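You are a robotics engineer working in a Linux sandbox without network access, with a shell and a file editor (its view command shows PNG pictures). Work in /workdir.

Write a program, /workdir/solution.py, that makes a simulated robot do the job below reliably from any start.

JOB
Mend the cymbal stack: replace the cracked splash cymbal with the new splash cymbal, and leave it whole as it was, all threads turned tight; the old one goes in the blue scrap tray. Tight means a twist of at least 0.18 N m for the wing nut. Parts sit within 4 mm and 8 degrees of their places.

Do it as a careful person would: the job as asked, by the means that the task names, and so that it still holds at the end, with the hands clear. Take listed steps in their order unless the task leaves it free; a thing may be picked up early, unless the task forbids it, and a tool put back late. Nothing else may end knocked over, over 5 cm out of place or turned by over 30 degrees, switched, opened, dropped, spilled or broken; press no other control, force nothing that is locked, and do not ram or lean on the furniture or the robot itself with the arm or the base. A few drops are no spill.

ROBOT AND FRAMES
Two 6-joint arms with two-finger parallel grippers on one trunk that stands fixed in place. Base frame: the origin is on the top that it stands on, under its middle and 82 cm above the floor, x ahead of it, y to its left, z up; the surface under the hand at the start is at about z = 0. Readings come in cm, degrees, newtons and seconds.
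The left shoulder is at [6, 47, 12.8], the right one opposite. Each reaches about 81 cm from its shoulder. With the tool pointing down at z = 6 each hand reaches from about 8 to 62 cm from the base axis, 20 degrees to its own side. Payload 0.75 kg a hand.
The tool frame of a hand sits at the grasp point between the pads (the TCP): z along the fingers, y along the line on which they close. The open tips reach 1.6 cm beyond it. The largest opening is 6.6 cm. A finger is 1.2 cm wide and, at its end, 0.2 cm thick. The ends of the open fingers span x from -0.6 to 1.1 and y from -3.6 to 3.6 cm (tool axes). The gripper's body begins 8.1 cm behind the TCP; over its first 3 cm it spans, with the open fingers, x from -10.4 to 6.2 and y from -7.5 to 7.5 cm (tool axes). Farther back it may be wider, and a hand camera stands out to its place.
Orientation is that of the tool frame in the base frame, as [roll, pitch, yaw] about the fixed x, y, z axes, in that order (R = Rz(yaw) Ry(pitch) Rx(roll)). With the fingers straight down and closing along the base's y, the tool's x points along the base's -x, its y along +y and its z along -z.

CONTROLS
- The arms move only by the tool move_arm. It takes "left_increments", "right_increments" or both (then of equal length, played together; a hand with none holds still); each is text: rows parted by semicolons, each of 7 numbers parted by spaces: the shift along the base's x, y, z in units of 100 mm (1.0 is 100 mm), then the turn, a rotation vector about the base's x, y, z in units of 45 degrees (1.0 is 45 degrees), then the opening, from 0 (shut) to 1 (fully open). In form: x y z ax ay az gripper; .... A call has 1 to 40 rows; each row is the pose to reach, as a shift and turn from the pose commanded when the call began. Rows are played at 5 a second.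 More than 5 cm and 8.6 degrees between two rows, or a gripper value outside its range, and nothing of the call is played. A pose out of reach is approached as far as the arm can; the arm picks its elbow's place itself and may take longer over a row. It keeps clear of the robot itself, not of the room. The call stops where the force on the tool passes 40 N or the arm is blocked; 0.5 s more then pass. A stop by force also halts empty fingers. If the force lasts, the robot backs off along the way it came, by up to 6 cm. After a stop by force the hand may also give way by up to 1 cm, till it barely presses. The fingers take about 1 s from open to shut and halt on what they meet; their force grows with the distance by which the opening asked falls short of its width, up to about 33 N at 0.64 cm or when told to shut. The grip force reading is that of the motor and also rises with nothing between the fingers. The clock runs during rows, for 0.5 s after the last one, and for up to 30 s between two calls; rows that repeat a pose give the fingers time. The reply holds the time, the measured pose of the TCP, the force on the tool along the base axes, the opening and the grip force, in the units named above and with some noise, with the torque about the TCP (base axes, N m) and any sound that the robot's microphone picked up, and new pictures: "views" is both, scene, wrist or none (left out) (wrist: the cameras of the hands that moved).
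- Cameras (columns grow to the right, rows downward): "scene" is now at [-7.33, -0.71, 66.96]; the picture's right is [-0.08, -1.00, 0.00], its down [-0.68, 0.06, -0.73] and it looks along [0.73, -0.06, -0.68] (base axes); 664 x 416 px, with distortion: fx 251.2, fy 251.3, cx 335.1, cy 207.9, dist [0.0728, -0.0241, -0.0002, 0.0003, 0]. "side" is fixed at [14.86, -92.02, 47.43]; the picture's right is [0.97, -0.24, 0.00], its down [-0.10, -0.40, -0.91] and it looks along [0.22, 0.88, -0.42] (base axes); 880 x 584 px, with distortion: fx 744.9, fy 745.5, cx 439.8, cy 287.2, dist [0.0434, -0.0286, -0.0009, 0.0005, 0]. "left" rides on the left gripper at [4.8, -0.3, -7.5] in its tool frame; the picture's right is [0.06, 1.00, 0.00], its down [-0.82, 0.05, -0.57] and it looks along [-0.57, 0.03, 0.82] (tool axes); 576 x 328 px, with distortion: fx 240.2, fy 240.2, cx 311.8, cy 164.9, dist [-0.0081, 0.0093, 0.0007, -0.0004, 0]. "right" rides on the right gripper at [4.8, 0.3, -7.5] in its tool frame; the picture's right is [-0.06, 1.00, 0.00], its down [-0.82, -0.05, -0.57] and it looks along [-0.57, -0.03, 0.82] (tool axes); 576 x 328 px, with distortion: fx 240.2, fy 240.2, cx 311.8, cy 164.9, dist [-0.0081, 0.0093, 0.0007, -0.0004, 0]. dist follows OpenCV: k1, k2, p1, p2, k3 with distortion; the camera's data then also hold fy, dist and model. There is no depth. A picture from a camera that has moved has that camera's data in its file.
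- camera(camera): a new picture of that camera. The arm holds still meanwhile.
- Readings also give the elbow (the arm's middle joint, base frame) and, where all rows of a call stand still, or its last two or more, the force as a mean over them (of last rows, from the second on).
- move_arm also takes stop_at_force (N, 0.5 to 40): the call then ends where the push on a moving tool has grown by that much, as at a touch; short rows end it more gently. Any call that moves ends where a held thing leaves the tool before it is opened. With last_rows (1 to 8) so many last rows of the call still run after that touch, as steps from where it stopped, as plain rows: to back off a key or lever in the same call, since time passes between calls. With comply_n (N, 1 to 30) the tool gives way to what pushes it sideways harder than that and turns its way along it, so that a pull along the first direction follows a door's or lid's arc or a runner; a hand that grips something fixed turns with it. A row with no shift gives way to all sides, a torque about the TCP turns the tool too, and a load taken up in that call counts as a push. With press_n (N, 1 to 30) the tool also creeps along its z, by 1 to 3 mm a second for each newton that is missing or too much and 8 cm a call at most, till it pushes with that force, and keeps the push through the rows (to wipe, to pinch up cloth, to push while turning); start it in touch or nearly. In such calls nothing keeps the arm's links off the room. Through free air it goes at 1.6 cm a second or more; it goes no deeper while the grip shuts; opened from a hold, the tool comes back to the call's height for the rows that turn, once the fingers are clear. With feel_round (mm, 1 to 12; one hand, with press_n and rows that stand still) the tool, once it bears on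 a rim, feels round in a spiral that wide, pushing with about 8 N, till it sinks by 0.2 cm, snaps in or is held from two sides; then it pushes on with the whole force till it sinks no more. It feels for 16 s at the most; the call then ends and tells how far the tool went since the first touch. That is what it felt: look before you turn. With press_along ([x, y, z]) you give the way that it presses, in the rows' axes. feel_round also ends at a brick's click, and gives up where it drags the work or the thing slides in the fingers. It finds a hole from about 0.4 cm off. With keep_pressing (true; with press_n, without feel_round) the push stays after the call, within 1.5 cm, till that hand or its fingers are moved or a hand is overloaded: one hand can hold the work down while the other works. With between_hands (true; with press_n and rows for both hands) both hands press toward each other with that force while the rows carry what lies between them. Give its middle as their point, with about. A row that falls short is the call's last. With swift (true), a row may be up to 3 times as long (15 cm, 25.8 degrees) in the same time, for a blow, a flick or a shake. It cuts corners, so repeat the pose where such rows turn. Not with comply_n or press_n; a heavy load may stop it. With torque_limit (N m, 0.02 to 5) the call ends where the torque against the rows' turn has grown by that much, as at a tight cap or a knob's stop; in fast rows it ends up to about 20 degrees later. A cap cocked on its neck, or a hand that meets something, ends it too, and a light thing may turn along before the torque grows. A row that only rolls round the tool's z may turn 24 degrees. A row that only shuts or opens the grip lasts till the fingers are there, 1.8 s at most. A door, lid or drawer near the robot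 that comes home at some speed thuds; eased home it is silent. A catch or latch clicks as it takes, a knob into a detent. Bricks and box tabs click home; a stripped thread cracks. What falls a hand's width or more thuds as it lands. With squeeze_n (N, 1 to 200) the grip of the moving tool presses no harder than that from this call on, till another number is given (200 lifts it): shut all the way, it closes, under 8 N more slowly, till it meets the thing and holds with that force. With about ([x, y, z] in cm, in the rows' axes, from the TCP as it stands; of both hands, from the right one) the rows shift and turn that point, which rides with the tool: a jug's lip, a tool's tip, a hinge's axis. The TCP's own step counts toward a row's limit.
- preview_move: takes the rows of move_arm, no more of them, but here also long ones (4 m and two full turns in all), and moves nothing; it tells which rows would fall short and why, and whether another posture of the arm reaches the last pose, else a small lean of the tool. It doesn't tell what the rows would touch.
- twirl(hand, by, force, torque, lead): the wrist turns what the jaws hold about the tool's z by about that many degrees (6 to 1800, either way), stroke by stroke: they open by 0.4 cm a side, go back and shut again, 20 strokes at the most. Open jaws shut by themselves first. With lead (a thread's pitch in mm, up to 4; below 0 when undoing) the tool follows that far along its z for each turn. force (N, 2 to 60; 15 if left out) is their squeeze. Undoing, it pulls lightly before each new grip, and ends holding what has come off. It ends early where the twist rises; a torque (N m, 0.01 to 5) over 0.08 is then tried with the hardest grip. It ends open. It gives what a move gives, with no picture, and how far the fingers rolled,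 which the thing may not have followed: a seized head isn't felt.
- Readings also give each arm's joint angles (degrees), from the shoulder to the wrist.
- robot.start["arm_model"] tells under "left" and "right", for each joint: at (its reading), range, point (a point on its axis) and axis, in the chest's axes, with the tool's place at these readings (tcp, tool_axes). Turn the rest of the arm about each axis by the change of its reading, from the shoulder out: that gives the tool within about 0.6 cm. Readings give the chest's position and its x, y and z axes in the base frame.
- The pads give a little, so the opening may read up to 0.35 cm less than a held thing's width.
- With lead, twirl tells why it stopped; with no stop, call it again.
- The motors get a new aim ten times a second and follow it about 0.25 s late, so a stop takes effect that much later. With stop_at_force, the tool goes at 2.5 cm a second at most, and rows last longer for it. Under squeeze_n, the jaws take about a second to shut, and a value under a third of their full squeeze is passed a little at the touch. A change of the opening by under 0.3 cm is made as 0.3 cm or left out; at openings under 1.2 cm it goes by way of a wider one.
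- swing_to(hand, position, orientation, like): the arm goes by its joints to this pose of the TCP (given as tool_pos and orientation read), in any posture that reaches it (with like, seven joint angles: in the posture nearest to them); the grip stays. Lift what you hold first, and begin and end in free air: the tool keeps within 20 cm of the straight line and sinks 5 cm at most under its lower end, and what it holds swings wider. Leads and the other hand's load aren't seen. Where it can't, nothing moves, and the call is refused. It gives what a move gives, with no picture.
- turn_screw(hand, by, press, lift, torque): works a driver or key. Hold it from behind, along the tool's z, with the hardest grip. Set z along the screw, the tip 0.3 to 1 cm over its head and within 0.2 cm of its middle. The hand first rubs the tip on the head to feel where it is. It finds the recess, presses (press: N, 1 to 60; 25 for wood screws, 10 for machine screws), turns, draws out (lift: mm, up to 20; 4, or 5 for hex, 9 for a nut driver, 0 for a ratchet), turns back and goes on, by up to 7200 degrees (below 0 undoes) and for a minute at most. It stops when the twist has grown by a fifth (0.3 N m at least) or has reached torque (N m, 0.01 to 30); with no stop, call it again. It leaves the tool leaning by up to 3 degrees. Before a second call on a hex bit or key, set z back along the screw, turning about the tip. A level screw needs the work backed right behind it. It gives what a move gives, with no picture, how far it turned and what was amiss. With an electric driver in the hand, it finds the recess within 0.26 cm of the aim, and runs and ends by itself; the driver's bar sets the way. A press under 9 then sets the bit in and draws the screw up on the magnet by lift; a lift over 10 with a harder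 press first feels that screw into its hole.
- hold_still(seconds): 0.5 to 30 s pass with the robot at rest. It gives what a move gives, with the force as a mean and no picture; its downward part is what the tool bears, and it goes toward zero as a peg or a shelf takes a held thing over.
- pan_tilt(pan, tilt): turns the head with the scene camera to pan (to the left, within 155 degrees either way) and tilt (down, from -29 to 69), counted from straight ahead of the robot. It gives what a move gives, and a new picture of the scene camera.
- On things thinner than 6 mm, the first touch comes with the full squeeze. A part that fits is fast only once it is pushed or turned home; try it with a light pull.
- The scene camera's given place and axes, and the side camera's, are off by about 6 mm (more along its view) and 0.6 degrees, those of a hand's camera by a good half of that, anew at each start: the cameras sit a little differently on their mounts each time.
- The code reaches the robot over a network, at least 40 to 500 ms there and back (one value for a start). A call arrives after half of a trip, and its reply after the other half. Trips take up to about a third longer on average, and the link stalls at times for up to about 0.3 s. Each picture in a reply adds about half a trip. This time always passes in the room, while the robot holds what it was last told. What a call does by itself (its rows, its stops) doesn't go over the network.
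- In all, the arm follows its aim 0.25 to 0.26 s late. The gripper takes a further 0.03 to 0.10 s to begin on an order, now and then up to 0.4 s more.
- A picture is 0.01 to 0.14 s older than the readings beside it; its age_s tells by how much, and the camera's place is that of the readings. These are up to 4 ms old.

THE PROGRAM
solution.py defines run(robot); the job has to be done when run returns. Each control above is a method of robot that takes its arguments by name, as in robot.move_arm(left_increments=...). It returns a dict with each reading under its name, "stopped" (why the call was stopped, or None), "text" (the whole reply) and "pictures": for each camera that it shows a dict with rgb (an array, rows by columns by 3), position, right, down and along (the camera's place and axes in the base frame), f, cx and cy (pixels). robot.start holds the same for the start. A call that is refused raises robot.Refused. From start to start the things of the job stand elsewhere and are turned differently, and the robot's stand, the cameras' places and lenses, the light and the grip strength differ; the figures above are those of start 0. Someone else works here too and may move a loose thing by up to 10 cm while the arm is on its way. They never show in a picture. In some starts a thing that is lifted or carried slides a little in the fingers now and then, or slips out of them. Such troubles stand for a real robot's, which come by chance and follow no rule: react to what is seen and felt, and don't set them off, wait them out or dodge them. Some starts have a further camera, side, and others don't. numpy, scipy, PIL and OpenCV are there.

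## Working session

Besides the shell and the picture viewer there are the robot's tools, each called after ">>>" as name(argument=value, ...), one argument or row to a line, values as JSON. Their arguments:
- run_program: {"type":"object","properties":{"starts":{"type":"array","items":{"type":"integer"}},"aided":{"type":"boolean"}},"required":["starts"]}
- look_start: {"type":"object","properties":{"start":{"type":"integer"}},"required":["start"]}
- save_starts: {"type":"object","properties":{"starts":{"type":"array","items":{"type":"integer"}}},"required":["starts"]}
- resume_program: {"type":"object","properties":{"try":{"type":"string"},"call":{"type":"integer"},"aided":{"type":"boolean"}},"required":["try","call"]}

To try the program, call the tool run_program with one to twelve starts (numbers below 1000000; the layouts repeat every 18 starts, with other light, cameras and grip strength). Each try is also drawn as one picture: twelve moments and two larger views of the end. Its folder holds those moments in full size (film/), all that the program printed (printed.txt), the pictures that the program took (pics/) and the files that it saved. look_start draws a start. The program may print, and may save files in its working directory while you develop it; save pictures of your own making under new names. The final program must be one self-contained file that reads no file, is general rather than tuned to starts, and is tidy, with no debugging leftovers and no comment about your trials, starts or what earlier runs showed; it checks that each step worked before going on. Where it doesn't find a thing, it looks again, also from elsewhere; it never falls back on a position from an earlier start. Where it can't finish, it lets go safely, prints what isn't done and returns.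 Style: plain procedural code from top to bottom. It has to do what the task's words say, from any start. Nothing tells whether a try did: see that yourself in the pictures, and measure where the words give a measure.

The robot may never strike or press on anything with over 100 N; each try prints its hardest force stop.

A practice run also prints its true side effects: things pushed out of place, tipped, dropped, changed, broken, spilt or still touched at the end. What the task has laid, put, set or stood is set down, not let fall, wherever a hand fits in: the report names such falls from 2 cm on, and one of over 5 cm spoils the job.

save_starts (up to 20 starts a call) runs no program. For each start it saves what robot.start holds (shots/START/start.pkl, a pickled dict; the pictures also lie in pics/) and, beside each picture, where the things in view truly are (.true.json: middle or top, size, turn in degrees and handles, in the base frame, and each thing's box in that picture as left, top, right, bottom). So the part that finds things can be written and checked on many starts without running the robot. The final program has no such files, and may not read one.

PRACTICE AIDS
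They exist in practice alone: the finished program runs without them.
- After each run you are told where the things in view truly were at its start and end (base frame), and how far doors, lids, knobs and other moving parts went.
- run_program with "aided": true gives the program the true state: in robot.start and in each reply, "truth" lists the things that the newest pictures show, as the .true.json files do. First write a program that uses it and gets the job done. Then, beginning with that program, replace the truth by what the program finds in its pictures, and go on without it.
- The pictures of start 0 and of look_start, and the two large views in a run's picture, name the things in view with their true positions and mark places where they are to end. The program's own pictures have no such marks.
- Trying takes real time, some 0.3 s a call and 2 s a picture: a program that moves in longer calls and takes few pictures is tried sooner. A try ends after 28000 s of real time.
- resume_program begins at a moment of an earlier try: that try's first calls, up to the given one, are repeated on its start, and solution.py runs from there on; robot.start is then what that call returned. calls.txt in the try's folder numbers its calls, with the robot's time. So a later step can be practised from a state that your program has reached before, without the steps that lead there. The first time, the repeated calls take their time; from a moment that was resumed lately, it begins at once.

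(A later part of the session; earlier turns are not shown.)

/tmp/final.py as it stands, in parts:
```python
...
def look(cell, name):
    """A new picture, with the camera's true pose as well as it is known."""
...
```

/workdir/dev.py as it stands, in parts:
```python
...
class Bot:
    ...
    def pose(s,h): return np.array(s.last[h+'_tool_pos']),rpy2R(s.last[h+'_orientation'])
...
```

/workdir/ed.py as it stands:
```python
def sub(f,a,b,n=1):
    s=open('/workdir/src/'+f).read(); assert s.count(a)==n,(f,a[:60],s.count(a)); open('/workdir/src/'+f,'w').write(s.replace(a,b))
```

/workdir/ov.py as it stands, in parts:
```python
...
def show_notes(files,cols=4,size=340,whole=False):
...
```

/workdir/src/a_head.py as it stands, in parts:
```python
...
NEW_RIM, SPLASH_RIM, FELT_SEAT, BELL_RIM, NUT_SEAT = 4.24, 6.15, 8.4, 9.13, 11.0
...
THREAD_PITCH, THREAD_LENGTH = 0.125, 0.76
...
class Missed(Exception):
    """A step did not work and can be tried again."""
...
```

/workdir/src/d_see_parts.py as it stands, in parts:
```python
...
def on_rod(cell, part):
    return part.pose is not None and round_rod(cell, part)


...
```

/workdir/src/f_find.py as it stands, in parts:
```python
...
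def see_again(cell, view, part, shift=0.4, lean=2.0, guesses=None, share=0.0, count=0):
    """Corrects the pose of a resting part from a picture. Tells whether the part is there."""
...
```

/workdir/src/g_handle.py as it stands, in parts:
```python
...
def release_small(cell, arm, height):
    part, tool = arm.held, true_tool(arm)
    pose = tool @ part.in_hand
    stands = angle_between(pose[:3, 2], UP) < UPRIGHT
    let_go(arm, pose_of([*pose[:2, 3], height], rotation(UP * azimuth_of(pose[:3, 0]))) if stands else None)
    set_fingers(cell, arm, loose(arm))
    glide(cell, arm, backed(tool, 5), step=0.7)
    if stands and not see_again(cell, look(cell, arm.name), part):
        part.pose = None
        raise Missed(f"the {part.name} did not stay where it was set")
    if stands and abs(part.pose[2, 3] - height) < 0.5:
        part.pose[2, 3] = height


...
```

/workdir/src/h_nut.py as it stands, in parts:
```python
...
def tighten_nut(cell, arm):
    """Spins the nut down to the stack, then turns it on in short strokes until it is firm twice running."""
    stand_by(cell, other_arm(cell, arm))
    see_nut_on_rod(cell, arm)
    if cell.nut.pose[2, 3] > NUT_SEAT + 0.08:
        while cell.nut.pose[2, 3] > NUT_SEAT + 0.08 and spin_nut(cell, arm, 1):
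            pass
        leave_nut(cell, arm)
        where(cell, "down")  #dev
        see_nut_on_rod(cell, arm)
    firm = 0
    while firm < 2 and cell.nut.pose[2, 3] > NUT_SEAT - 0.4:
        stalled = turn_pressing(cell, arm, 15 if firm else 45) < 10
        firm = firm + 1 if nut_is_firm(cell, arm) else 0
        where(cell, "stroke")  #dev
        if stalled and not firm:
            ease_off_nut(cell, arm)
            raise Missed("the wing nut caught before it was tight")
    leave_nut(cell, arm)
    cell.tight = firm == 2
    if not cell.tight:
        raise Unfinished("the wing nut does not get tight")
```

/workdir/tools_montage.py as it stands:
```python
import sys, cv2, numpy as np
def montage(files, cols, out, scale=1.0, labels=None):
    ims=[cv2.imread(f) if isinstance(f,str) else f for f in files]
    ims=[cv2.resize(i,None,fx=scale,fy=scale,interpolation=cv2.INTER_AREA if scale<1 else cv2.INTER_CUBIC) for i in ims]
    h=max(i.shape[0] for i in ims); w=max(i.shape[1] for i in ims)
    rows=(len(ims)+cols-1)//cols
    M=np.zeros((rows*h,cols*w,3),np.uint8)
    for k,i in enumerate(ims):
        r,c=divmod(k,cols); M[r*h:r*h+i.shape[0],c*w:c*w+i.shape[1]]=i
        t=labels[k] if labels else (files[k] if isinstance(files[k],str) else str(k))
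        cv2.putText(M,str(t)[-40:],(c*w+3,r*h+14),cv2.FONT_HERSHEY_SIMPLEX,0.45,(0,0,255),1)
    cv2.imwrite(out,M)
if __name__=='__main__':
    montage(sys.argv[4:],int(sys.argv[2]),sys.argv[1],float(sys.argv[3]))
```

View /workdir/runs/086_start205/film.png

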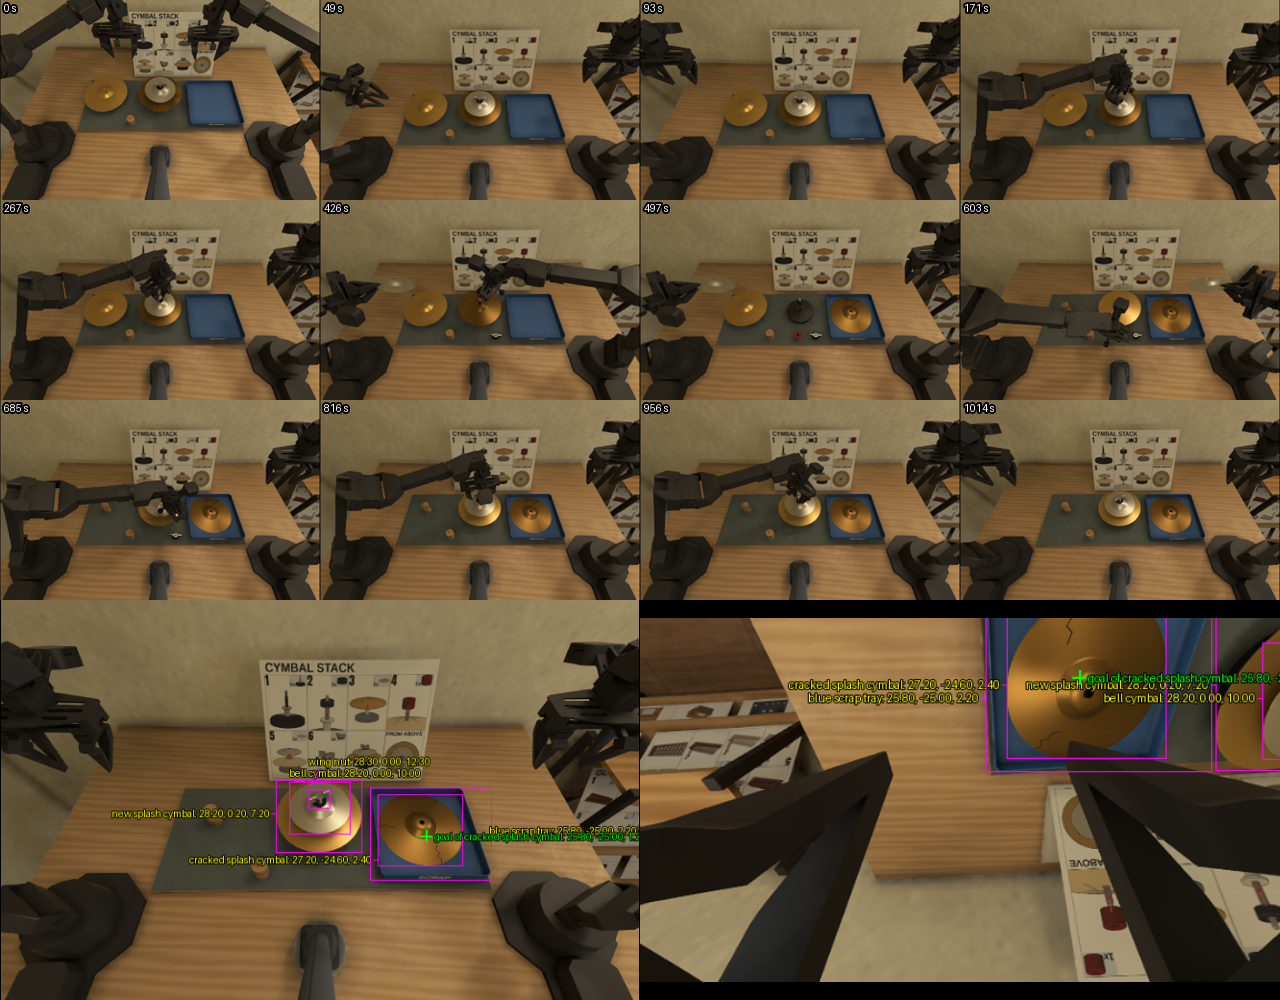

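```bash
cd /workdir; ls runs/086_start205 runs/086_start205/film; tail -3 runs/086_start205/calls.txt | cut -c1-200
```

```text
runs/086_start205:
calls.txt
film
film.png
pics
printed.txt
solution.py

runs/086_start205/film:
00_0s.png
01_49s.png
02_93s.png
03_171s.png
04_267s.png
05_426s.png
06_497s.png
07_603s.png
08_685s.png
09_816s.png
10_956s.png
11_1014s.png
473 1013.1 s move_arm
474 1013.3 s camera
475 1014.1 s camera
```

```bash
cd /workdir && ./mk >/dev/null
```

```text
(no output)
```

>>> run_program(
  starts=[206,207,208,209,210,211,212,213,214,215,216,217],
  aided=true,
)

```text
start 206: the program ran to its end; ended at 1042 s after 481 calls; force stops 0; side effects: none; picture: runs/087_start206/film.png
truly, at the start (base frame, cm): new splash cymbal middle [29.3, 26.0, 5.4], turned -90.0 degrees; bell cymbal middle [28.3, 0.0, 10.0], turned -90.0 degrees; wing nut middle [28.3, 0.0, 12.4], turned -90.0 degrees; cracked splash cymbal middle [28.3, 0.0, 7.2], turned -90.0 degrees; scrap top [25.8, -25.0, 1.2], turned -90.0 degrees; cymbal leaflet middle [52.1, -8.5, 13.3], turned -87.0 degrees; cymbal stand middle [28.3, 0.0, 6.9], turned -90.0 degrees; blue scrap tray middle [25.8, -25.0, 2.2], turned -90.0 degrees; cymbal board middle [25.8, -0.5, 3.8], turned -90.0 degrees
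truly, at the end (base frame, cm): new splash cymbal middle [28.2, 0.1, 7.2], turned -67.0 degrees; bell cymbal middle [28.2, 0.0, 10.0], turned -75.0 degrees; wing nut middle [28.3, 0.0, 12.3], turned 113.0 degrees; cracked splash cymbal middle [27.2, -24.8, 2.4], turned -61.0 degrees; scrap top [25.8, -25.0, 1.2], turned -90.0 degrees; blue scrap tray middle [25.8, -25.0, 2.2], turned -90.0 degrees
Done: the new splash is on the stack, the wing nut is tight, the cracked splash is in the tray.

start 207: the program ran to its end; ended at 956 s after 474 calls; force stops 0; side effects: none; picture: runs/087_start207/film.png
truly, at the start (base frame, cm): new splash cymbal middle [29.3, 26.0, 5.4], turned -90.0 degrees; bell cymbal middle [28.3, 0.0, 10.0], turned -90.0 degrees; wing nut middle [28.3, 0.0, 12.4], turned -90.0 degrees; cracked splash cymbal middle [28.3, 0.0, 7.2], turned -90.0 degrees; scrap top [25.8, -25.0, 1.2], turned -90.0 degrees; blue scrap tray middle [25.8, -25.0, 2.2], turned -90.0 degrees; cymbal leaflet middle [53.1, -11.0, 13.3], turned -91.0 degrees; cymbal stand middle [28.3, 0.0, 6.9], turned -90.0 degrees; cymbal board middle [25.8, -0.5, 3.8], turned -90.0 degrees
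truly, at the end (base frame, cm): new splash cymbal middle [28.2, 0.0, 7.2], turned -66.0 degrees; thick felt middle [28.2, -0.1, 9.5], turned -158.0 degrees; bell cymbal middle [28.2, -0.2, 10.0], turned -79.0 degrees; wing nut middle [28.3, -0.1, 12.3], turned 82.0 degrees; cracked splash cymbal middle [27.2, -25.8, 2.4], turned -54.0 degrees; scrap top [25.8, -25.0, 1.2], turned -90.0 degrees; blue scrap tray middle [25.8, -25.0, 2.2], turned -90.0 degrees; cymbal leaflet middle [53.1, -11.0, 13.3], turned -91.0 degrees
Done: the new splash is on the stack, the wing nut is tight, the cracked splash is in the tray.

start 208: the program ran to its end; ended at 989 s after 499 calls; force stops 0; side effects: none; picture: runs/087_start208/film.png
truly, at the start (base frame, cm): new splash cymbal middle [34.3, 21.0, 5.4], turned -90.0 degrees; bell cymbal middle [33.3, -5.0, 10.0], turned -90.0 degrees; wing nut middle [33.3, -5.0, 12.4], turned -90.0 degrees; cracked splash cymbal middle [33.3, -5.0, 7.2], turned -90.0 degrees; scrap top [30.8, -30.0, 1.2], turned -90.0 degrees; cymbal stand middle [33.3, -5.0, 6.9], turned -90.0 degrees; cymbal board middle [30.8, -5.5, 3.8], turned -90.0 degrees; cymbal leaflet middle [56.6, -2.9, 13.3], turned -91.0 degrees; blue scrap tray middle [30.8, -30.0, 2.2], turned -90.0 degrees
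truly, at the end (base frame, cm): new splash cymbal middle [33.2, -4.9, 7.2], turned -92.0 degrees; thick felt middle [33.3, -5.0, 9.5], turned -169.0 degrees; bell cymbal middle [33.2, -5.0, 10.0], turned -78.0 degrees; wing nut middle [33.3, -5.0, 12.3], turned 65.0 degrees; cracked splash cymbal middle [29.3, -29.3, 2.4], turned -102.0 degrees; scrap top [30.8, -30.0, 1.2], turned -90.0 degrees; blue scrap tray middle [30.8, -30.0, 2.2], turned -90.0 degrees; cymbal stand middle [33.3, -5.0, 6.9], turned -90.0 degrees; cymbal board middle [30.8, -5.5, 3.8], turned -90.0 degrees
Done: the new splash is on the stack, the wing nut is tight, the cracked splash is in the tray.

start 209: the program ran to its end; ended at 998 s after 465 calls; force stops 0; side effects: none; picture: runs/087_start209/film.png
truly, at the start (base frame, cm): new splash cymbal middle [29.3, 26.0, 5.4], turned -90.0 degrees; bell cymbal middle [28.3, 0.0, 10.0], turned -90.0 degrees; wing nut middle [28.3, 0.0, 12.4], turned -90.0 degrees; cracked splash cymbal middle [28.3, 0.0, 7.2], turned -90.0 degrees; scrap top [25.8, -25.0, 1.2], turned -90.0 degrees; blue scrap tray middle [25.8, -25.0, 2.2], turned -90.0 degrees; cymbal stand middle [28.3, 0.0, 6.9], turned -90.0 degrees; cymbal board middle [25.8, -0.5, 3.8], turned -90.0 degrees; cymbal leaflet middle [52.2, -3.4, 13.3], turned -87.0 degrees
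truly, at the end (base frame, cm): new splash cymbal middle [28.3, 0.2, 7.2], turned -84.0 degrees; bell cymbal middle [28.3, 0.2, 10.0], turned -77.0 degrees; wing nut middle [28.3, 0.1, 12.3], turned 116.0 degrees; cracked splash cymbal middle [27.1, -24.5, 2.4], turned -70.0 degrees; scrap top [25.9, -25.0, 1.2], turned -90.0 degrees; blue scrap tray middle [25.9, -25.0, 2.2], turned -90.0 degrees
Done: the new splash is on the stack, the wing nut is tight, the cracked splash is in the tray.

start 210: the program ran to its end; ended at 1029 s after 480 calls; force stops 0; side effects: none; picture: runs/087_start210/film.png
truly, at the start (base frame, cm): new splash cymbal middle [29.3, 26.0, 5.4], turned -90.0 degrees; bell cymbal middle [28.3, 0.0, 10.0], turned -90.0 degrees; wing nut middle [28.3, 0.0, 12.4], turned -90.0 degrees; cracked splash cymbal middle [28.3, 0.0, 7.2], turned -90.0 degrees; scrap top [25.8, -25.0, 1.2], turned -90.0 degrees; cymbal stand middle [28.3, 0.0, 6.9], turned -90.0 degrees; blue scrap tray middle [25.8, -25.0, 2.2], turned -90.0 degrees; cymbal board middle [25.8, -0.5, 3.8], turned -90.0 degrees; cymbal leaflet middle [51.9, 0.5, 13.3], turned -91.0 degrees
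truly, at the end (base frame, cm): new splash cymbal middle [28.3, 0.1, 7.2], turned -84.0 degrees; thick felt middle [28.3, -0.1, 9.5], turned -156.0 degrees; bell cymbal middle [28.3, -0.1, 10.0], turned -76.0 degrees; wing nut middle [28.3, 0.0, 12.3], turned 65.0 degrees; cracked splash cymbal middle [27.3, -25.7, 2.4], turned -54.0 degrees; scrap top [25.8, -25.0, 1.2], turned -90.0 degrees; blue scrap tray middle [25.8, -25.0, 2.2], turned -90.0 degrees
Done: the new splash is on the stack, the wing nut is tight, the cracked splash is in the tray.

start 211: the program ran to its end; ended at 1080 s after 482 calls; force stops 0; side effects: none; picture: runs/087_start211/film.png
truly, at the start (base frame, cm): new splash cymbal middle [29.3, 26.0, 5.4], turned -90.0 degrees; bell cymbal middle [28.3, 0.0, 10.0], turned -90.0 degrees; wing nut middle [28.3, 0.0, 12.4], turned -90.0 degrees; cracked splash cymbal middle [28.3, 0.0, 7.2], turned -90.0 degrees; scrap top [25.8, -25.0, 1.2], turned -90.0 degrees; blue scrap tray middle [25.8, -25.0, 2.2], turned -90.0 degrees; cymbal stand middle [28.3, 0.0, 6.9], turned -90.0 degrees; cymbal leaflet middle [52.6, -4.7, 13.3], turned -92.0 degrees; cymbal board middle [25.8, -0.5, 3.8], turned -90.0 degrees
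truly, at the end (base frame, cm): new splash cymbal middle [28.3, 0.1, 7.2], turned -84.0 degrees; bell cymbal middle [28.3, -0.1, 10.0], turned -76.0 degrees; wing nut middle [28.3, 0.0, 12.3], turned 119.0 degrees; cracked splash cymbal middle [27.4, -25.4, 2.4], turned -57.0 degrees; scrap top [25.8, -25.0, 1.2], turned -90.0 degrees; blue scrap tray middle [25.8, -25.0, 2.2], turned -90.0 degrees
Done: the new splash is on the stack, the wing nut is tight, the cracked splash is in the tray.

start 212: the program ran to its end; ended at 1008 s after 467 calls; force stops 0; side effects: none; picture: runs/087_start212/film.png
truly, at the start (base frame, cm): new splash cymbal middle [34.3, 31.0, 5.4], turned -90.0 degrees; bell cymbal middle [33.3, 5.0, 10.0], turned -90.0 degrees; wing nut middle [33.3, 5.0, 12.4], turned -90.0 degrees; cracked splash cymbal middle [33.3, 5.0, 7.2], turned -90.0 degrees; scrap top [30.8, -20.0, 1.2], turned -90.0 degrees; blue scrap tray middle [30.8, -20.0, 2.2], turned -90.0 degrees; cymbal stand middle [33.3, 5.0, 6.9], turned -90.0 degrees; cymbal board middle [30.8, 4.5, 3.8], turned -90.0 degrees; cymbal leaflet middle [57.3, 10.3, 13.3], turned -89.0 degrees
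truly, at the end (base frame, cm): new splash cymbal middle [33.2, 5.2, 7.2], turned -97.0 degrees; bell cymbal middle [33.2, 5.0, 10.0], turned -76.0 degrees; wing nut middle [33.3, 5.0, 12.3], turned 123.0 degrees; cracked splash cymbal middle [29.3, -19.3, 2.4], turned -105.0 degrees; scrap top [30.8, -20.0, 1.2], turned -90.0 degrees; blue scrap tray middle [30.8, -20.0, 2.2], turned -90.0 degrees; cymbal stand middle [33.3, 5.0, 6.9], turned -90.0 degrees; cymbal board middle [30.8, 4.5, 3.8], turned -90.0 degrees
Done: the new splash is on the stack, the wing nut is tight, the cracked splash is in the tray.

start 213: the program ran to its end; ended at 999 s after 495 calls; force stops 0; side effects: none; picture: runs/087_start213/film.png
truly, at the start (base frame, cm): new splash cymbal middle [39.3, 21.0, 5.4], turned -90.0 degrees; bell cymbal middle [38.3, -5.0, 10.0], turned -90.0 degrees; wing nut middle [38.3, -5.0, 12.4], turned -90.0 degrees; cracked splash cymbal middle [38.3, -5.0, 7.2], turned -90.0 degrees; scrap top [35.8, -30.0, 1.2], turned -90.0 degrees; cymbal stand middle [38.3, -5.0, 6.9], turned -90.0 degrees; cymbal board middle [35.8, -5.5, 3.8], turned -90.0 degrees; blue scrap tray middle [35.8, -30.0, 2.2], turned -90.0 degrees; cymbal leaflet middle [63.4, 2.6, 13.3], turned -90.0 degrees
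truly, at the end (base frame, cm): new splash cymbal middle [38.2, -4.9, 7.2], turned -89.0 degrees; thick felt middle [38.3, -5.0, 9.5], turned -155.0 degrees; bell cymbal middle [38.2, -5.0, 10.0], turned -91.0 degrees; wing nut middle [38.3, -5.0, 12.3], turned 48.0 degrees; cracked splash cymbal middle [37.1, -29.9, 2.4], turned -67.0 degrees; scrap top [35.9, -30.0, 1.2], turned -90.0 degrees; blue scrap tray middle [35.9, -30.0, 2.2], turned -90.0 degrees; cymbal stand middle [38.3, -5.0, 6.9], turned -90.0 degrees
Done: the new splash is on the stack, the wing nut is tight, the cracked splash is in the tray.

start 214: the program ran to its end; ended at 1306 s after 733 calls; force stops 0; side effects: none; picture: runs/087_start214/film.png
truly, at the start (base frame, cm): new splash cymbal middle [34.3, 21.0, 5.4], turned -90.0 degrees; bell cymbal middle [33.3, -5.0, 10.0], turned -90.0 degrees; wing nut middle [33.3, -5.0, 12.4], turned -90.0 degrees; cracked splash cymbal middle [33.3, -5.0, 7.2], turned -90.0 degrees; scrap top [30.8, -30.0, 1.2], turned -90.0 degrees; cymbal stand middle [33.3, -5.0, 6.9], turned -90.0 degrees; cymbal board middle [30.8, -5.5, 3.8], turned -90.0 degrees; blue scrap tray middle [30.8, -30.0, 2.2], turned -90.0 degrees; cymbal leaflet middle [57.7, -3.8, 13.3], turned -92.0 degrees
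truly, at the end (base frame, cm): new splash cymbal middle [33.3, -4.9, 7.2], turned -82.0 degrees; thick felt middle [33.4, -5.0, 9.6], turned -129.0 degrees; bell cymbal middle [33.3, -5.1, 10.0], turned -83.0 degrees; wing nut middle [33.3, -5.0, 12.5], turned -39.0 degrees; cracked splash cymbal middle [29.3, -29.2, 2.4], turned -102.0 degrees; scrap top [30.8, -30.0, 1.2], turned -90.0 degrees; blue scrap tray middle [30.8, -30.0, 2.2], turned -90.0 degrees; cymbal stand middle [33.3, -5.0, 6.9], turned -90.0 degrees; cymbal board middle [30.8, -5.5, 3.8], turned -90.0 degrees
Setback: the red felt is not where it was.
Stopped, because the wing nut does not get tight. Not done: the wing nut is not tight.

start 215: the program ran to its end; ended at 962 s after 466 calls; force stops 0; side effects: none; picture: runs/087_start215/film.png
truly, at the start (base frame, cm): new splash cymbal middle [34.3, 31.0, 5.4], turned -90.0 degrees; bell cymbal middle [33.3, 5.0, 10.0], turned -90.0 degrees; wing nut middle [33.3, 5.0, 12.4], turned -90.0 degrees; cracked splash cymbal middle [33.3, 5.0, 7.2], turned -90.0 degrees; scrap top [30.8, -20.0, 1.2], turned -90.0 degrees; cymbal stand middle [33.3, 5.0, 6.9], turned -90.0 degrees; cymbal board middle [30.8, 4.5, 3.8], turned -90.0 degrees; blue scrap tray middle [30.8, -20.0, 2.2], turned -90.0 degrees; cymbal leaflet middle [56.4, 4.1, 13.3], turned -90.0 degrees
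truly, at the end (base frame, cm): new splash cymbal middle [33.2, 5.2, 7.2], turned -79.0 degrees; bell cymbal middle [33.1, 5.1, 10.0], turned -77.0 degrees; wing nut middle [33.2, 5.1, 12.3], turned 124.0 degrees; cracked splash cymbal middle [32.2, -18.5, 2.4], turned -80.0 degrees; scrap top [30.8, -20.0, 1.2], turned -90.0 degrees; blue scrap tray middle [30.8, -20.0, 2.2], turned -90.0 degrees; cymbal stand middle [33.2, 5.1, 6.9], turned -90.0 degrees; cymbal board middle [30.8, 4.5, 3.8], turned -90.0 degrees
Done: the new splash is on the stack, the wing nut is tight, the cracked splash is in the tray.

start 216: the program ran to its end; ended at 1005 s after 470 calls; force stops 0; side effects: none; picture: runs/087_start216/film.png
truly, at the start (base frame, cm): new splash cymbal middle [39.3, 16.0, 5.4], turned -90.0 degrees; bell cymbal middle [38.3, -10.0, 10.0], turned -90.0 degrees; wing nut middle [38.3, -10.0, 12.4], turned -90.0 degrees; cracked splash cymbal middle [38.3, -10.0, 7.2], turned -90.0 degrees; scrap top [35.8, -35.0, 1.2], turned -90.0 degrees; blue scrap tray middle [35.8, -35.0, 2.2], turned -90.0 degrees; cymbal stand middle [38.3, -10.0, 6.9], turned -90.0 degrees; cymbal board middle [35.8, -10.5, 3.8], turned -90.0 degrees; cymbal leaflet middle [61.7, -15.8, 13.3], turned -88.0 degrees
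truly, at the end (base frame, cm): new splash cymbal middle [38.2, -9.9, 7.2], turned -101.0 degrees; thick felt middle [38.3, -10.0, 9.5], turned -127.0 degrees; bell cymbal middle [38.2, -10.1, 10.0], turned -143.0 degrees; wing nut middle [38.2, -10.0, 12.3], turned 53.0 degrees; cracked splash cymbal middle [37.2, -35.2, 2.4], turned -67.0 degrees; scrap top [35.8, -35.0, 1.2], turned -90.0 degrees; blue scrap tray middle [35.8, -35.0, 2.2], turned -90.0 degrees; cymbal stand middle [38.2, -10.0, 6.9], turned -90.0 degrees; cymbal board middle [35.8, -10.5, 3.8], turned -90.0 degrees
Done: the new splash is on the stack, the wing nut is tight, the cracked splash is in the tray.

start 217: the program ran to its end; ended at 1083 s after 466 calls; force stops 0; side effects: none; picture: runs/087_start217/film.png
truly, at the start (base frame, cm): new splash cymbal middle [39.3, 36.0, 5.4], turned -90.0 degrees; bell cymbal middle [38.3, 10.0, 10.0], turned -90.0 degrees; wing nut middle [38.3, 10.0, 12.4], turned -90.0 degrees; cracked splash cymbal middle [38.3, 10.0, 7.2], turned -90.0 degrees; scrap top [35.8, -15.0, 1.2], turned -90.0 degrees; blue scrap tray middle [35.8, -15.0, 2.2], turned -90.0 degrees; cymbal stand middle [38.3, 10.0, 6.9], turned -90.0 degrees; cymbal board middle [35.8, 9.5, 3.8], turned -90.0 degrees; cymbal leaflet middle [62.7, 6.3, 13.3], turned -89.0 degrees
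truly, at the end (base frame, cm): new splash cymbal middle [38.2, 10.1, 7.2], turned -100.0 degrees; bell cymbal middle [38.2, 10.0, 10.0], turned -81.0 degrees; wing nut middle [38.3, 10.0, 12.3], turned 130.0 degrees; cracked splash cymbal middle [34.3, -14.1, 2.4], turned -105.0 degrees; scrap top [35.8, -15.0, 1.2], turned -90.0 degrees; blue scrap tray middle [35.8, -15.0, 2.2], turned -90.0 degrees; cymbal stand middle [38.3, 10.0, 6.9], turned -90.0 degrees; cymbal board middle [35.8, 9.5, 3.8], turned -90.0 degrees
Done: the new splash is on the stack, the wing nut is tight, the cracked splash is in the tray.
```

```bash
cd /workdir; ./tr 087_start214 "STEP|MISSED|turn |FIRM|NOTE (again|held) (wing|nut)|STAND|entry|lowest|STOPPED|down|stroke" 150 | awk "/STEP \['new', 'felt', 'bell'\]/{c++} c>=1" | head -75
```

```text
286 t650 STEP ['new', 'felt', 'bell'] lost [] held [None, None]
300 t688 STEP ['new', 'felt', 'bell'] lost [] held [None, None]
302 t692 NOTE again nut true [-13.   -6.8   2.2] tilt 0 yaw -98.00 err [ 0.19 -0.29 -0.15]
307 t702 NOTE held nut true [-14.2  -6.9   7.7] tilt 0 yaw -98.00 err [ 0.05 -0.24 -0.08]
307 t702 STEP ['new', 'felt', 'bell'] lost [] held [None, 'nut']
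310 t708 NOTE held nut true [-0.1 -0.1 15.9] tilt 0 yaw -34.00 err [-0.02  0.02 -0.07]
314 t714 NOTE held nut true [ 0.   0.  13.5] tilt 1 yaw -34.00 err [-0.06 -0.08 -0.04]
314 t714 entry [-0.06 -0.06 12.09] [0.5 1.2 3.1]
315 t715 lowest [ 0.04 -0.   11.72] [-3.5 -5.9 -4.1]
318 t719 NOTE again nut true [ 0.   0.  13.1] tilt 0 yaw -34.00 err [ 0.31  0.32 -0.52]
318 t719 STEP ['new', 'felt', 'bell', 'nut'] lost [] held [None, None]
320 t721 NOTE again nut true [ 0.   0.  13.1] tilt 0 yaw -34.00 err [ 0.14  0.16 -0.52]
320 t721 STAND [0. 0.] [0.26 0.15]
330 t741 turn 170.83 150.60 11.163 [ 0.33 -0.06  3.02] 3.11 T 0.04 F 2.30 None
337 t754 turn 200.23 180.10 11.100 [ 0.35 -0.1   3.31] 3.13 T 0.05 F -1.40 None
342 t766 turn 200.13 179.70 11.038 [ 0.15 -0.15  2.63] 3.13 T 0.09 F -1.40 None
346 t770 WHERE down -180.00 d 3 [33.3, -5.0, 13.0] bell [33.3, -5.0, 10.0] [9.1, 11.0] -83.00 0 stand [33.3, -5.0, 6.9] -90.00
349 t777 NOTE again nut true [ 0.  0. 13.] tilt 0 yaw -180.00 err [ 0.02  0.16 -0.59]
349 t777 STAND [0.26 0.15] [-0.25 -0.05]
356 t792 turn 45 44.70 11.022 [-0.01 -0.08  2.26] 5.08 T 0.06 F 7.50 None
358 t794 turn -2.00 -1.80 11.023 [-0.02 -0.07  2.26] 5.08 T -0.05 F 0.80 None
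359 t795 turn -2.00 -1.70 11.024 [-0.03 -0.07  2.27] 5.08 T -0.02 F 0.40 None
359 t795 FIRM 11.024 False 0.40
362 t798 WHERE stroke 139.00 d -1 [33.3, -5.0, 12.9] bell [33.3, -5.0, 10.0] [9.1, 11.0] -83.00 0 stand [33.3, -5.0, 6.9] -90.00
366 t804 turn 45 44.20 11.008 [ 0.01 -0.06  2.24] 5.08 T 0.08 F 0.00 None
368 t807 turn -2.00 -1.70 11.009 [ 0.02 -0.07  2.24] 5.08 T -0.03 F -0.50 None
369 t808 turn -2.00 -1.80 11.009 [ 0.   -0.06  2.24] 5.08 T -0.03 F -2.30 None
369 t808 FIRM 11.009 False -2.30
372 t811 WHERE stroke 99.00 d -0 [33.3, -5.0, 12.9] bell [33.3, -5.0, 10.0] [9.1, 11.0] -83.00 0 stand [33.3, -5.0, 6.9] -90.00
379 t822 turn 45 44.50 10.994 [ 0.15 -0.16  2.17] 5.08 T 0.01 F 3.60 None
381 t824 turn -2.00 -1.60 10.994 [ 0.15 -0.17  2.17] 5.08 T -0.06 F -5.60 None
382 t825 turn -2.00 -1.80 10.995 [ 0.15 -0.17  2.17] 5.08 T -0.02 F -1.10 None
382 t825 FIRM 10.995 False -1.10
385 t828 WHERE stroke 59.00 d 1 [33.3, -5.0, 12.9] bell [33.3, -5.0, 10.0] [9.1, 11.0] -83.00 0 stand [33.3, -5.0, 6.9] -90.00
391 t838 turn 45 44.50 10.980 [-0.03  0.01  2.24] 5.08 T 0.02 F 0.10 None
393 t840 turn -2.00 -1.60 10.980 [-0.04  0.    2.25] 5.08 T -0.06 F -5.30 None
394 t841 turn -2.00 -2.20 10.981 [-0.04  0.    2.25] 5.08 T -0.05 F -3.60 None
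394 t841 FIRM 10.981 False -3.60
397 t844 WHERE stroke 18.00 d 0 [33.3, -5.0, 12.9] bell [33.3, -5.0, 10.0] [9.1, 11.0] -83.00 0 stand [33.3, -5.0, 6.9] -90.00
403 t855 turn 45 44.60 10.966 [ 0.01 -0.03  2.24] 5.08 T 0.04 F 8.80 None
405 t858 turn -2.00 -1.60 10.966 [ 0.   -0.03  2.25] 5.08 T -0.06 F -1.20 None
406 t859 turn -2.00 -2.20 10.967 [ 0.01 -0.02  2.25] 5.08 T -0.03 F -2.00 None
406 t859 FIRM 10.967 False -2.00
409 t861 WHERE stroke -23.00 d 0 [33.3, -5.0, 12.9] bell [33.3, -5.0, 10.0] [9.1, 11.0] -83.00 0 stand [33.3, -5.0, 6.9] -90.00
415 t871 turn 45 44.60 10.951 [ 0.05 -0.04  2.19] 5.08 T 0.02 F 3.80 None
417 t874 turn -2.00 -1.80 10.952 [ 0.05 -0.04  2.19] 5.08 T -0.06 F -3.60 None
418 t875 turn -2.00 -2.00 10.953 [ 0.04 -0.03  2.2 ] 5.08 T -0.07 F -3.40 None
418 t875 FIRM 10.953 False -3.40
421 t877 WHERE stroke -63.00 d 1 [33.3, -5.0, 12.9] bell [33.3, -5.0, 10.0] [9.1, 11.0] -83.00 0 stand [33.3, -5.0, 6.9] -90.00
427 t887 turn 45 44.40 10.937 [-0.01 -0.06  2.22] 5.08 T 0.03 F 7.40 None
429 t890 turn -2.00 -1.70 10.938 [-0.02 -0.06  2.22] 5.08 T -0.07 F -1.00 None
430 t891 turn -2.00 -2.00 10.939 [-0.02 -0.06  2.23] 5.08 T -0.02 F -2.50 None
430 t891 FIRM 10.939 False -2.50
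433 t893 WHERE stroke -104.00 d 1 [33.3, -5.0, 12.9] bell [33.3, -5.0, 10.0] [9.1, 11.0] -83.00 0 stand [33.3, -5.0, 6.9] -90.00
439 t903 turn 45 44.50 10.923 [-0.04 -0.03  2.23] 5.08 T 0.06 F 0.30 None
441 t905 turn -2.00 -1.50 10.924 [-0.05 -0.03  2.23] 5.08 T -0.02 F 0.40 None
442 t907 turn -2.00 -2.20 10.924 [-0.05 -0.03  2.23] 5.08 T -0.02 F -0.40 None
442 t907 FIRM 10.924 False -0.40
445 t909 WHERE stroke -145.00 d 1 [33.3, -5.0, 12.8] bell [33.3, -5.0, 10.0] [9.1, 11.0] -83.00 0 stand [33.3, -5.0, 6.9] -90.00
452 t923 turn 45 44.60 10.909 [0.02 0.01 2.08] 5.08 T 0.04 F 9.30 None
454 t925 turn -2.00 -1.70 10.909 [0.01 0.01 2.1 ] 5.08 T -0.07 F -3.00 None
455 t926 turn -2.00 -2.00 10.910 [0.02 0.01 2.09] 5.08 T -0.06 F -7.40 None
455 t926 FIRM 10.910 False -7.40
458 t929 WHERE stroke 174.00 d 0 [33.3, -5.0, 12.8] bell [33.3, -5.0, 10.0] [9.1, 11.0] -83.00 0 stand [33.3, -5.0, 6.9] -90.00
463 t937 turn 45 44.70 10.895 [ 0.02 -0.04  2.2 ] 5.08 T 0.05 F 3.80 None
465 t939 turn -2.00 -1.50 10.895 [ 0.02 -0.03  2.21] 5.08 T -0.03 F -7.20 None
466 t941 turn -2.00 -2.30 10.896 [ 0.02 -0.02  2.21] 5.08 T -0.01 F -4.50 None
466 t941 FIRM 10.896 False -4.50
469 t943 WHERE stroke 133.00 d 0 [33.3, -5.0, 12.8] bell [33.3, -5.0, 10.0] [9.1, 11.0] -83.00 0 stand [33.3, -5.0, 6.9] -90.00
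476 t954 turn 45 44.70 10.880 [ 0.08 -0.05  2.14] 5.08 T 0.07 F 5.60 None
478 t956 turn -2.00 -1.50 10.881 [ 0.08 -0.05  2.15] 5.08 T -0.10 F -4.50 None
479 t958 turn -2.00 -2.20 10.882 [ 0.08 -0.05  2.15] 5.08 T 0.01 F -5.30 None
479 t958 FIRM 10.882 False -5.30
482 t960 WHERE stroke 92.00 d 0 [33.3, -5.0, 12.8] bell [33.3, -5.0, 10.0] [9.1, 11.0] -83.00 0 stand [33.3, -5.0, 6.9] -90.00
486 t967 turn 45 44.60 10.866 [ 0.07 -0.05  1.99] 5.04 T 0.05 F 3.00 None
```

```bash
cd /workdir && ./tr 087_start214 "fit " 150 | awk '$1>=315 && $1<=349' | head; python - <<'E'
from ov import *
fs=sorted(glob.glob('runs/087_start214/n_03[124]*again.pkl'))
print(fs)
show_notes(fs[:3],cols=3,size=380)
E
grep -h "NOTE again wing nut true \[ *-\?0\.[0-9]* *-\?0\.[0-9]* *13\.[0-9]*\]" runs/07[4-7]*/trace.txt runs/08[0-7]*/trace.txt | python -c "
import sys,re,numpy as np
z=np.array([[float(x) for x in re.findall(r'err \[(.*)\]',l)[0].split()] for l in sys.stdin]); print(len(z)); print(np.sort(z[:,2])[:12].round(2), np.sort(z[:,2])[-6:].round(2), np.sort(np.hypot(z[:,0],z[:,1]))[-8:].round(2))"
```

```text
318 t719 fit nut [ 0.44  0.37 11.22] [-0.36 -6.25 58.94] share=0.62 n=119 miss=0.56
320 t721 fit nut [ 0.26  0.15 11.23] [-2.77 -4.04 57.57] share=0.57 n=127 miss=0.64
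349 t777 fit nut [ 0.01  0.1  11.09] [ -2.16  -1.33 -88.73] share=0.65 n=132 miss=0.55
['runs/087_start214/n_0318_36_again.pkl', 'runs/087_start214/n_0320_37_again.pkl', 'runs/087_start214/n_0349_38_again.pkl']
133
[-0.59 -0.52 -0.52 -0.17 -0.15 -0.14 -0.13 -0.13 -0.12 -0.12 -0.12 -0.11] [0.03 0.03 0.04 0.07 0.08 0.08] [0.08 0.09 0.09 0.09 0.1  0.16 0.21 0.45]
```

View /workdir/v/m.png

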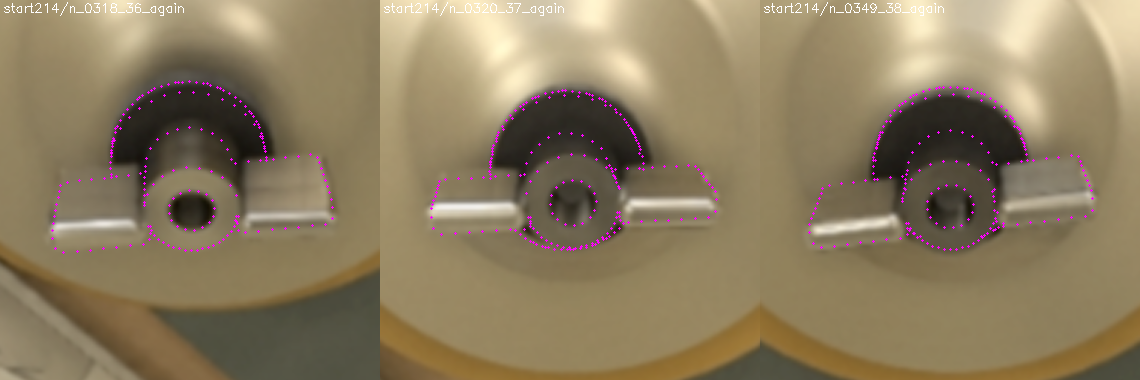

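```bash
cd /workdir && python - <<'E'
from ed import sub
sub('g_handle.py','''    if stands and not see_again(cell, look(cell, arm.name), part):
        part.pose = None
        raise Missed(f"the {part.name} did not stay where it was set")
    if stands and abs(part.pose[2, 3] - height) < 0.5:
''','''    if stands and not see_again(cell, look(cell, arm.name), part, 0.2 if on_rod(cell, part) else 0.4):
        part.pose = None
        raise Missed(f"the {part.name} did not stay where it was set")
    if stands and part.pose[2, 3] < height + 0.5:
''')
sub('h_nut.py','''    while firm < 2 and cell.nut.pose[2, 3] > NUT_SEAT - 0.4:
''','''    while firm < 2 and cell.nut.pose[2, 3] > NUT_SEAT - THREAD_LENGTH:
''')
E
./mk >/dev/null
```

```text
(no output)
```

>>> resume_program(
  try="087_start214",
  call=318,
  aided=true,
)

```text
start 214: the program ran to its end; ended at 1871 s after 827 calls; force stops 0; side effects: none; picture: runs/088_start214/film.png
truly, at the start (base frame, cm): new splash cymbal middle [34.3, 21.0, 5.4], turned -90.0 degrees; bell cymbal middle [33.3, -5.0, 10.0], turned -90.0 degrees; wing nut middle [33.3, -5.0, 12.4], turned -90.0 degrees; cracked splash cymbal middle [33.3, -5.0, 7.2], turned -90.0 degrees; scrap top [30.8, -30.0, 1.2], turned -90.0 degrees; cymbal stand middle [33.3, -5.0, 6.9], turned -90.0 degrees; cymbal board middle [30.8, -5.5, 3.8], turned -90.0 degrees; blue scrap tray middle [30.8, -30.0, 2.2], turned -90.0 degrees; cymbal leaflet middle [57.7, -3.8, 13.3], turned -92.0 degrees
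truly, at the end (base frame, cm): new splash cymbal middle [33.5, -4.7, 7.2], turned -82.0 degrees; bell cymbal middle [33.5, -4.7, 10.0], turned -83.0 degrees; wing nut middle [33.5, -4.8, 12.3], turned 67.0 degrees; cracked splash cymbal middle [29.4, -29.1, 2.4], turned -102.0 degrees; scrap top [30.9, -29.9, 1.2], turned -90.0 degrees; blue scrap tray middle [30.9, -29.9, 2.2], turned -90.0 degrees; cymbal stand middle [33.5, -4.8, 6.9], turned -90.0 degrees
Setback: the wing nut caught before it was tight.
Done: the new splash is on the stack, the wing nut is tight, the cracked splash is in the tray.
```

```bash
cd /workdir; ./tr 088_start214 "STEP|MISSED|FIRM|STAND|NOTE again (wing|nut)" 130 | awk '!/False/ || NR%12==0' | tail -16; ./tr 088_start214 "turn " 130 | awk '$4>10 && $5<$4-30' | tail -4
```

```text
320 t721 STAND [0. 0.] [0.27 0.18]
343 t768 NOTE again nut true [ 0.  0. 13.] tilt 0 yaw 176.00 err [ 0.    0.17 -0.59]
343 t768 STAND [0.27 0.18] [-0.28 -0.06]
422 t878 FIRM 10.939 False -3.50
553 t1056 FIRM 10.769 False -6.30
689 t1242 FIRM 10.600 False -3.80
807 t1412 MISSED the nut caught before it was tight
807 t1412 STAND [-0.01  0.12] [0. 0.]
808 t1412 STEP ['new', 'felt', 'bell', 'nut'] lost [] held [None, None]
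811 t1419 NOTE again nut true [ 0.1  0.1 12.7] tilt 0 yaw 113.00 err [ 0.22  0.02 -0.63]
811 t1419 STAND [-0.01  0.12] [ 0.32 -0.02]
939 t1596 FIRM 10.547 False -8.80
1073 t1776 FIRM 10.376 False -5.20
1123 t1844 FIRM 10.318 True -2.20
1137 t1860 FIRM 10.313 True -5.50
1142 t1866 STEP ['new', 'felt', 'bell', 'nut'] lost [] held [None, None]
777 t1359 turn 45 9.30 10.499 [-1.5   0.79  2.08] 0.50 T -0.20 F 2.50 stopped in row 3 (right hand): the held thing left the tool;
```

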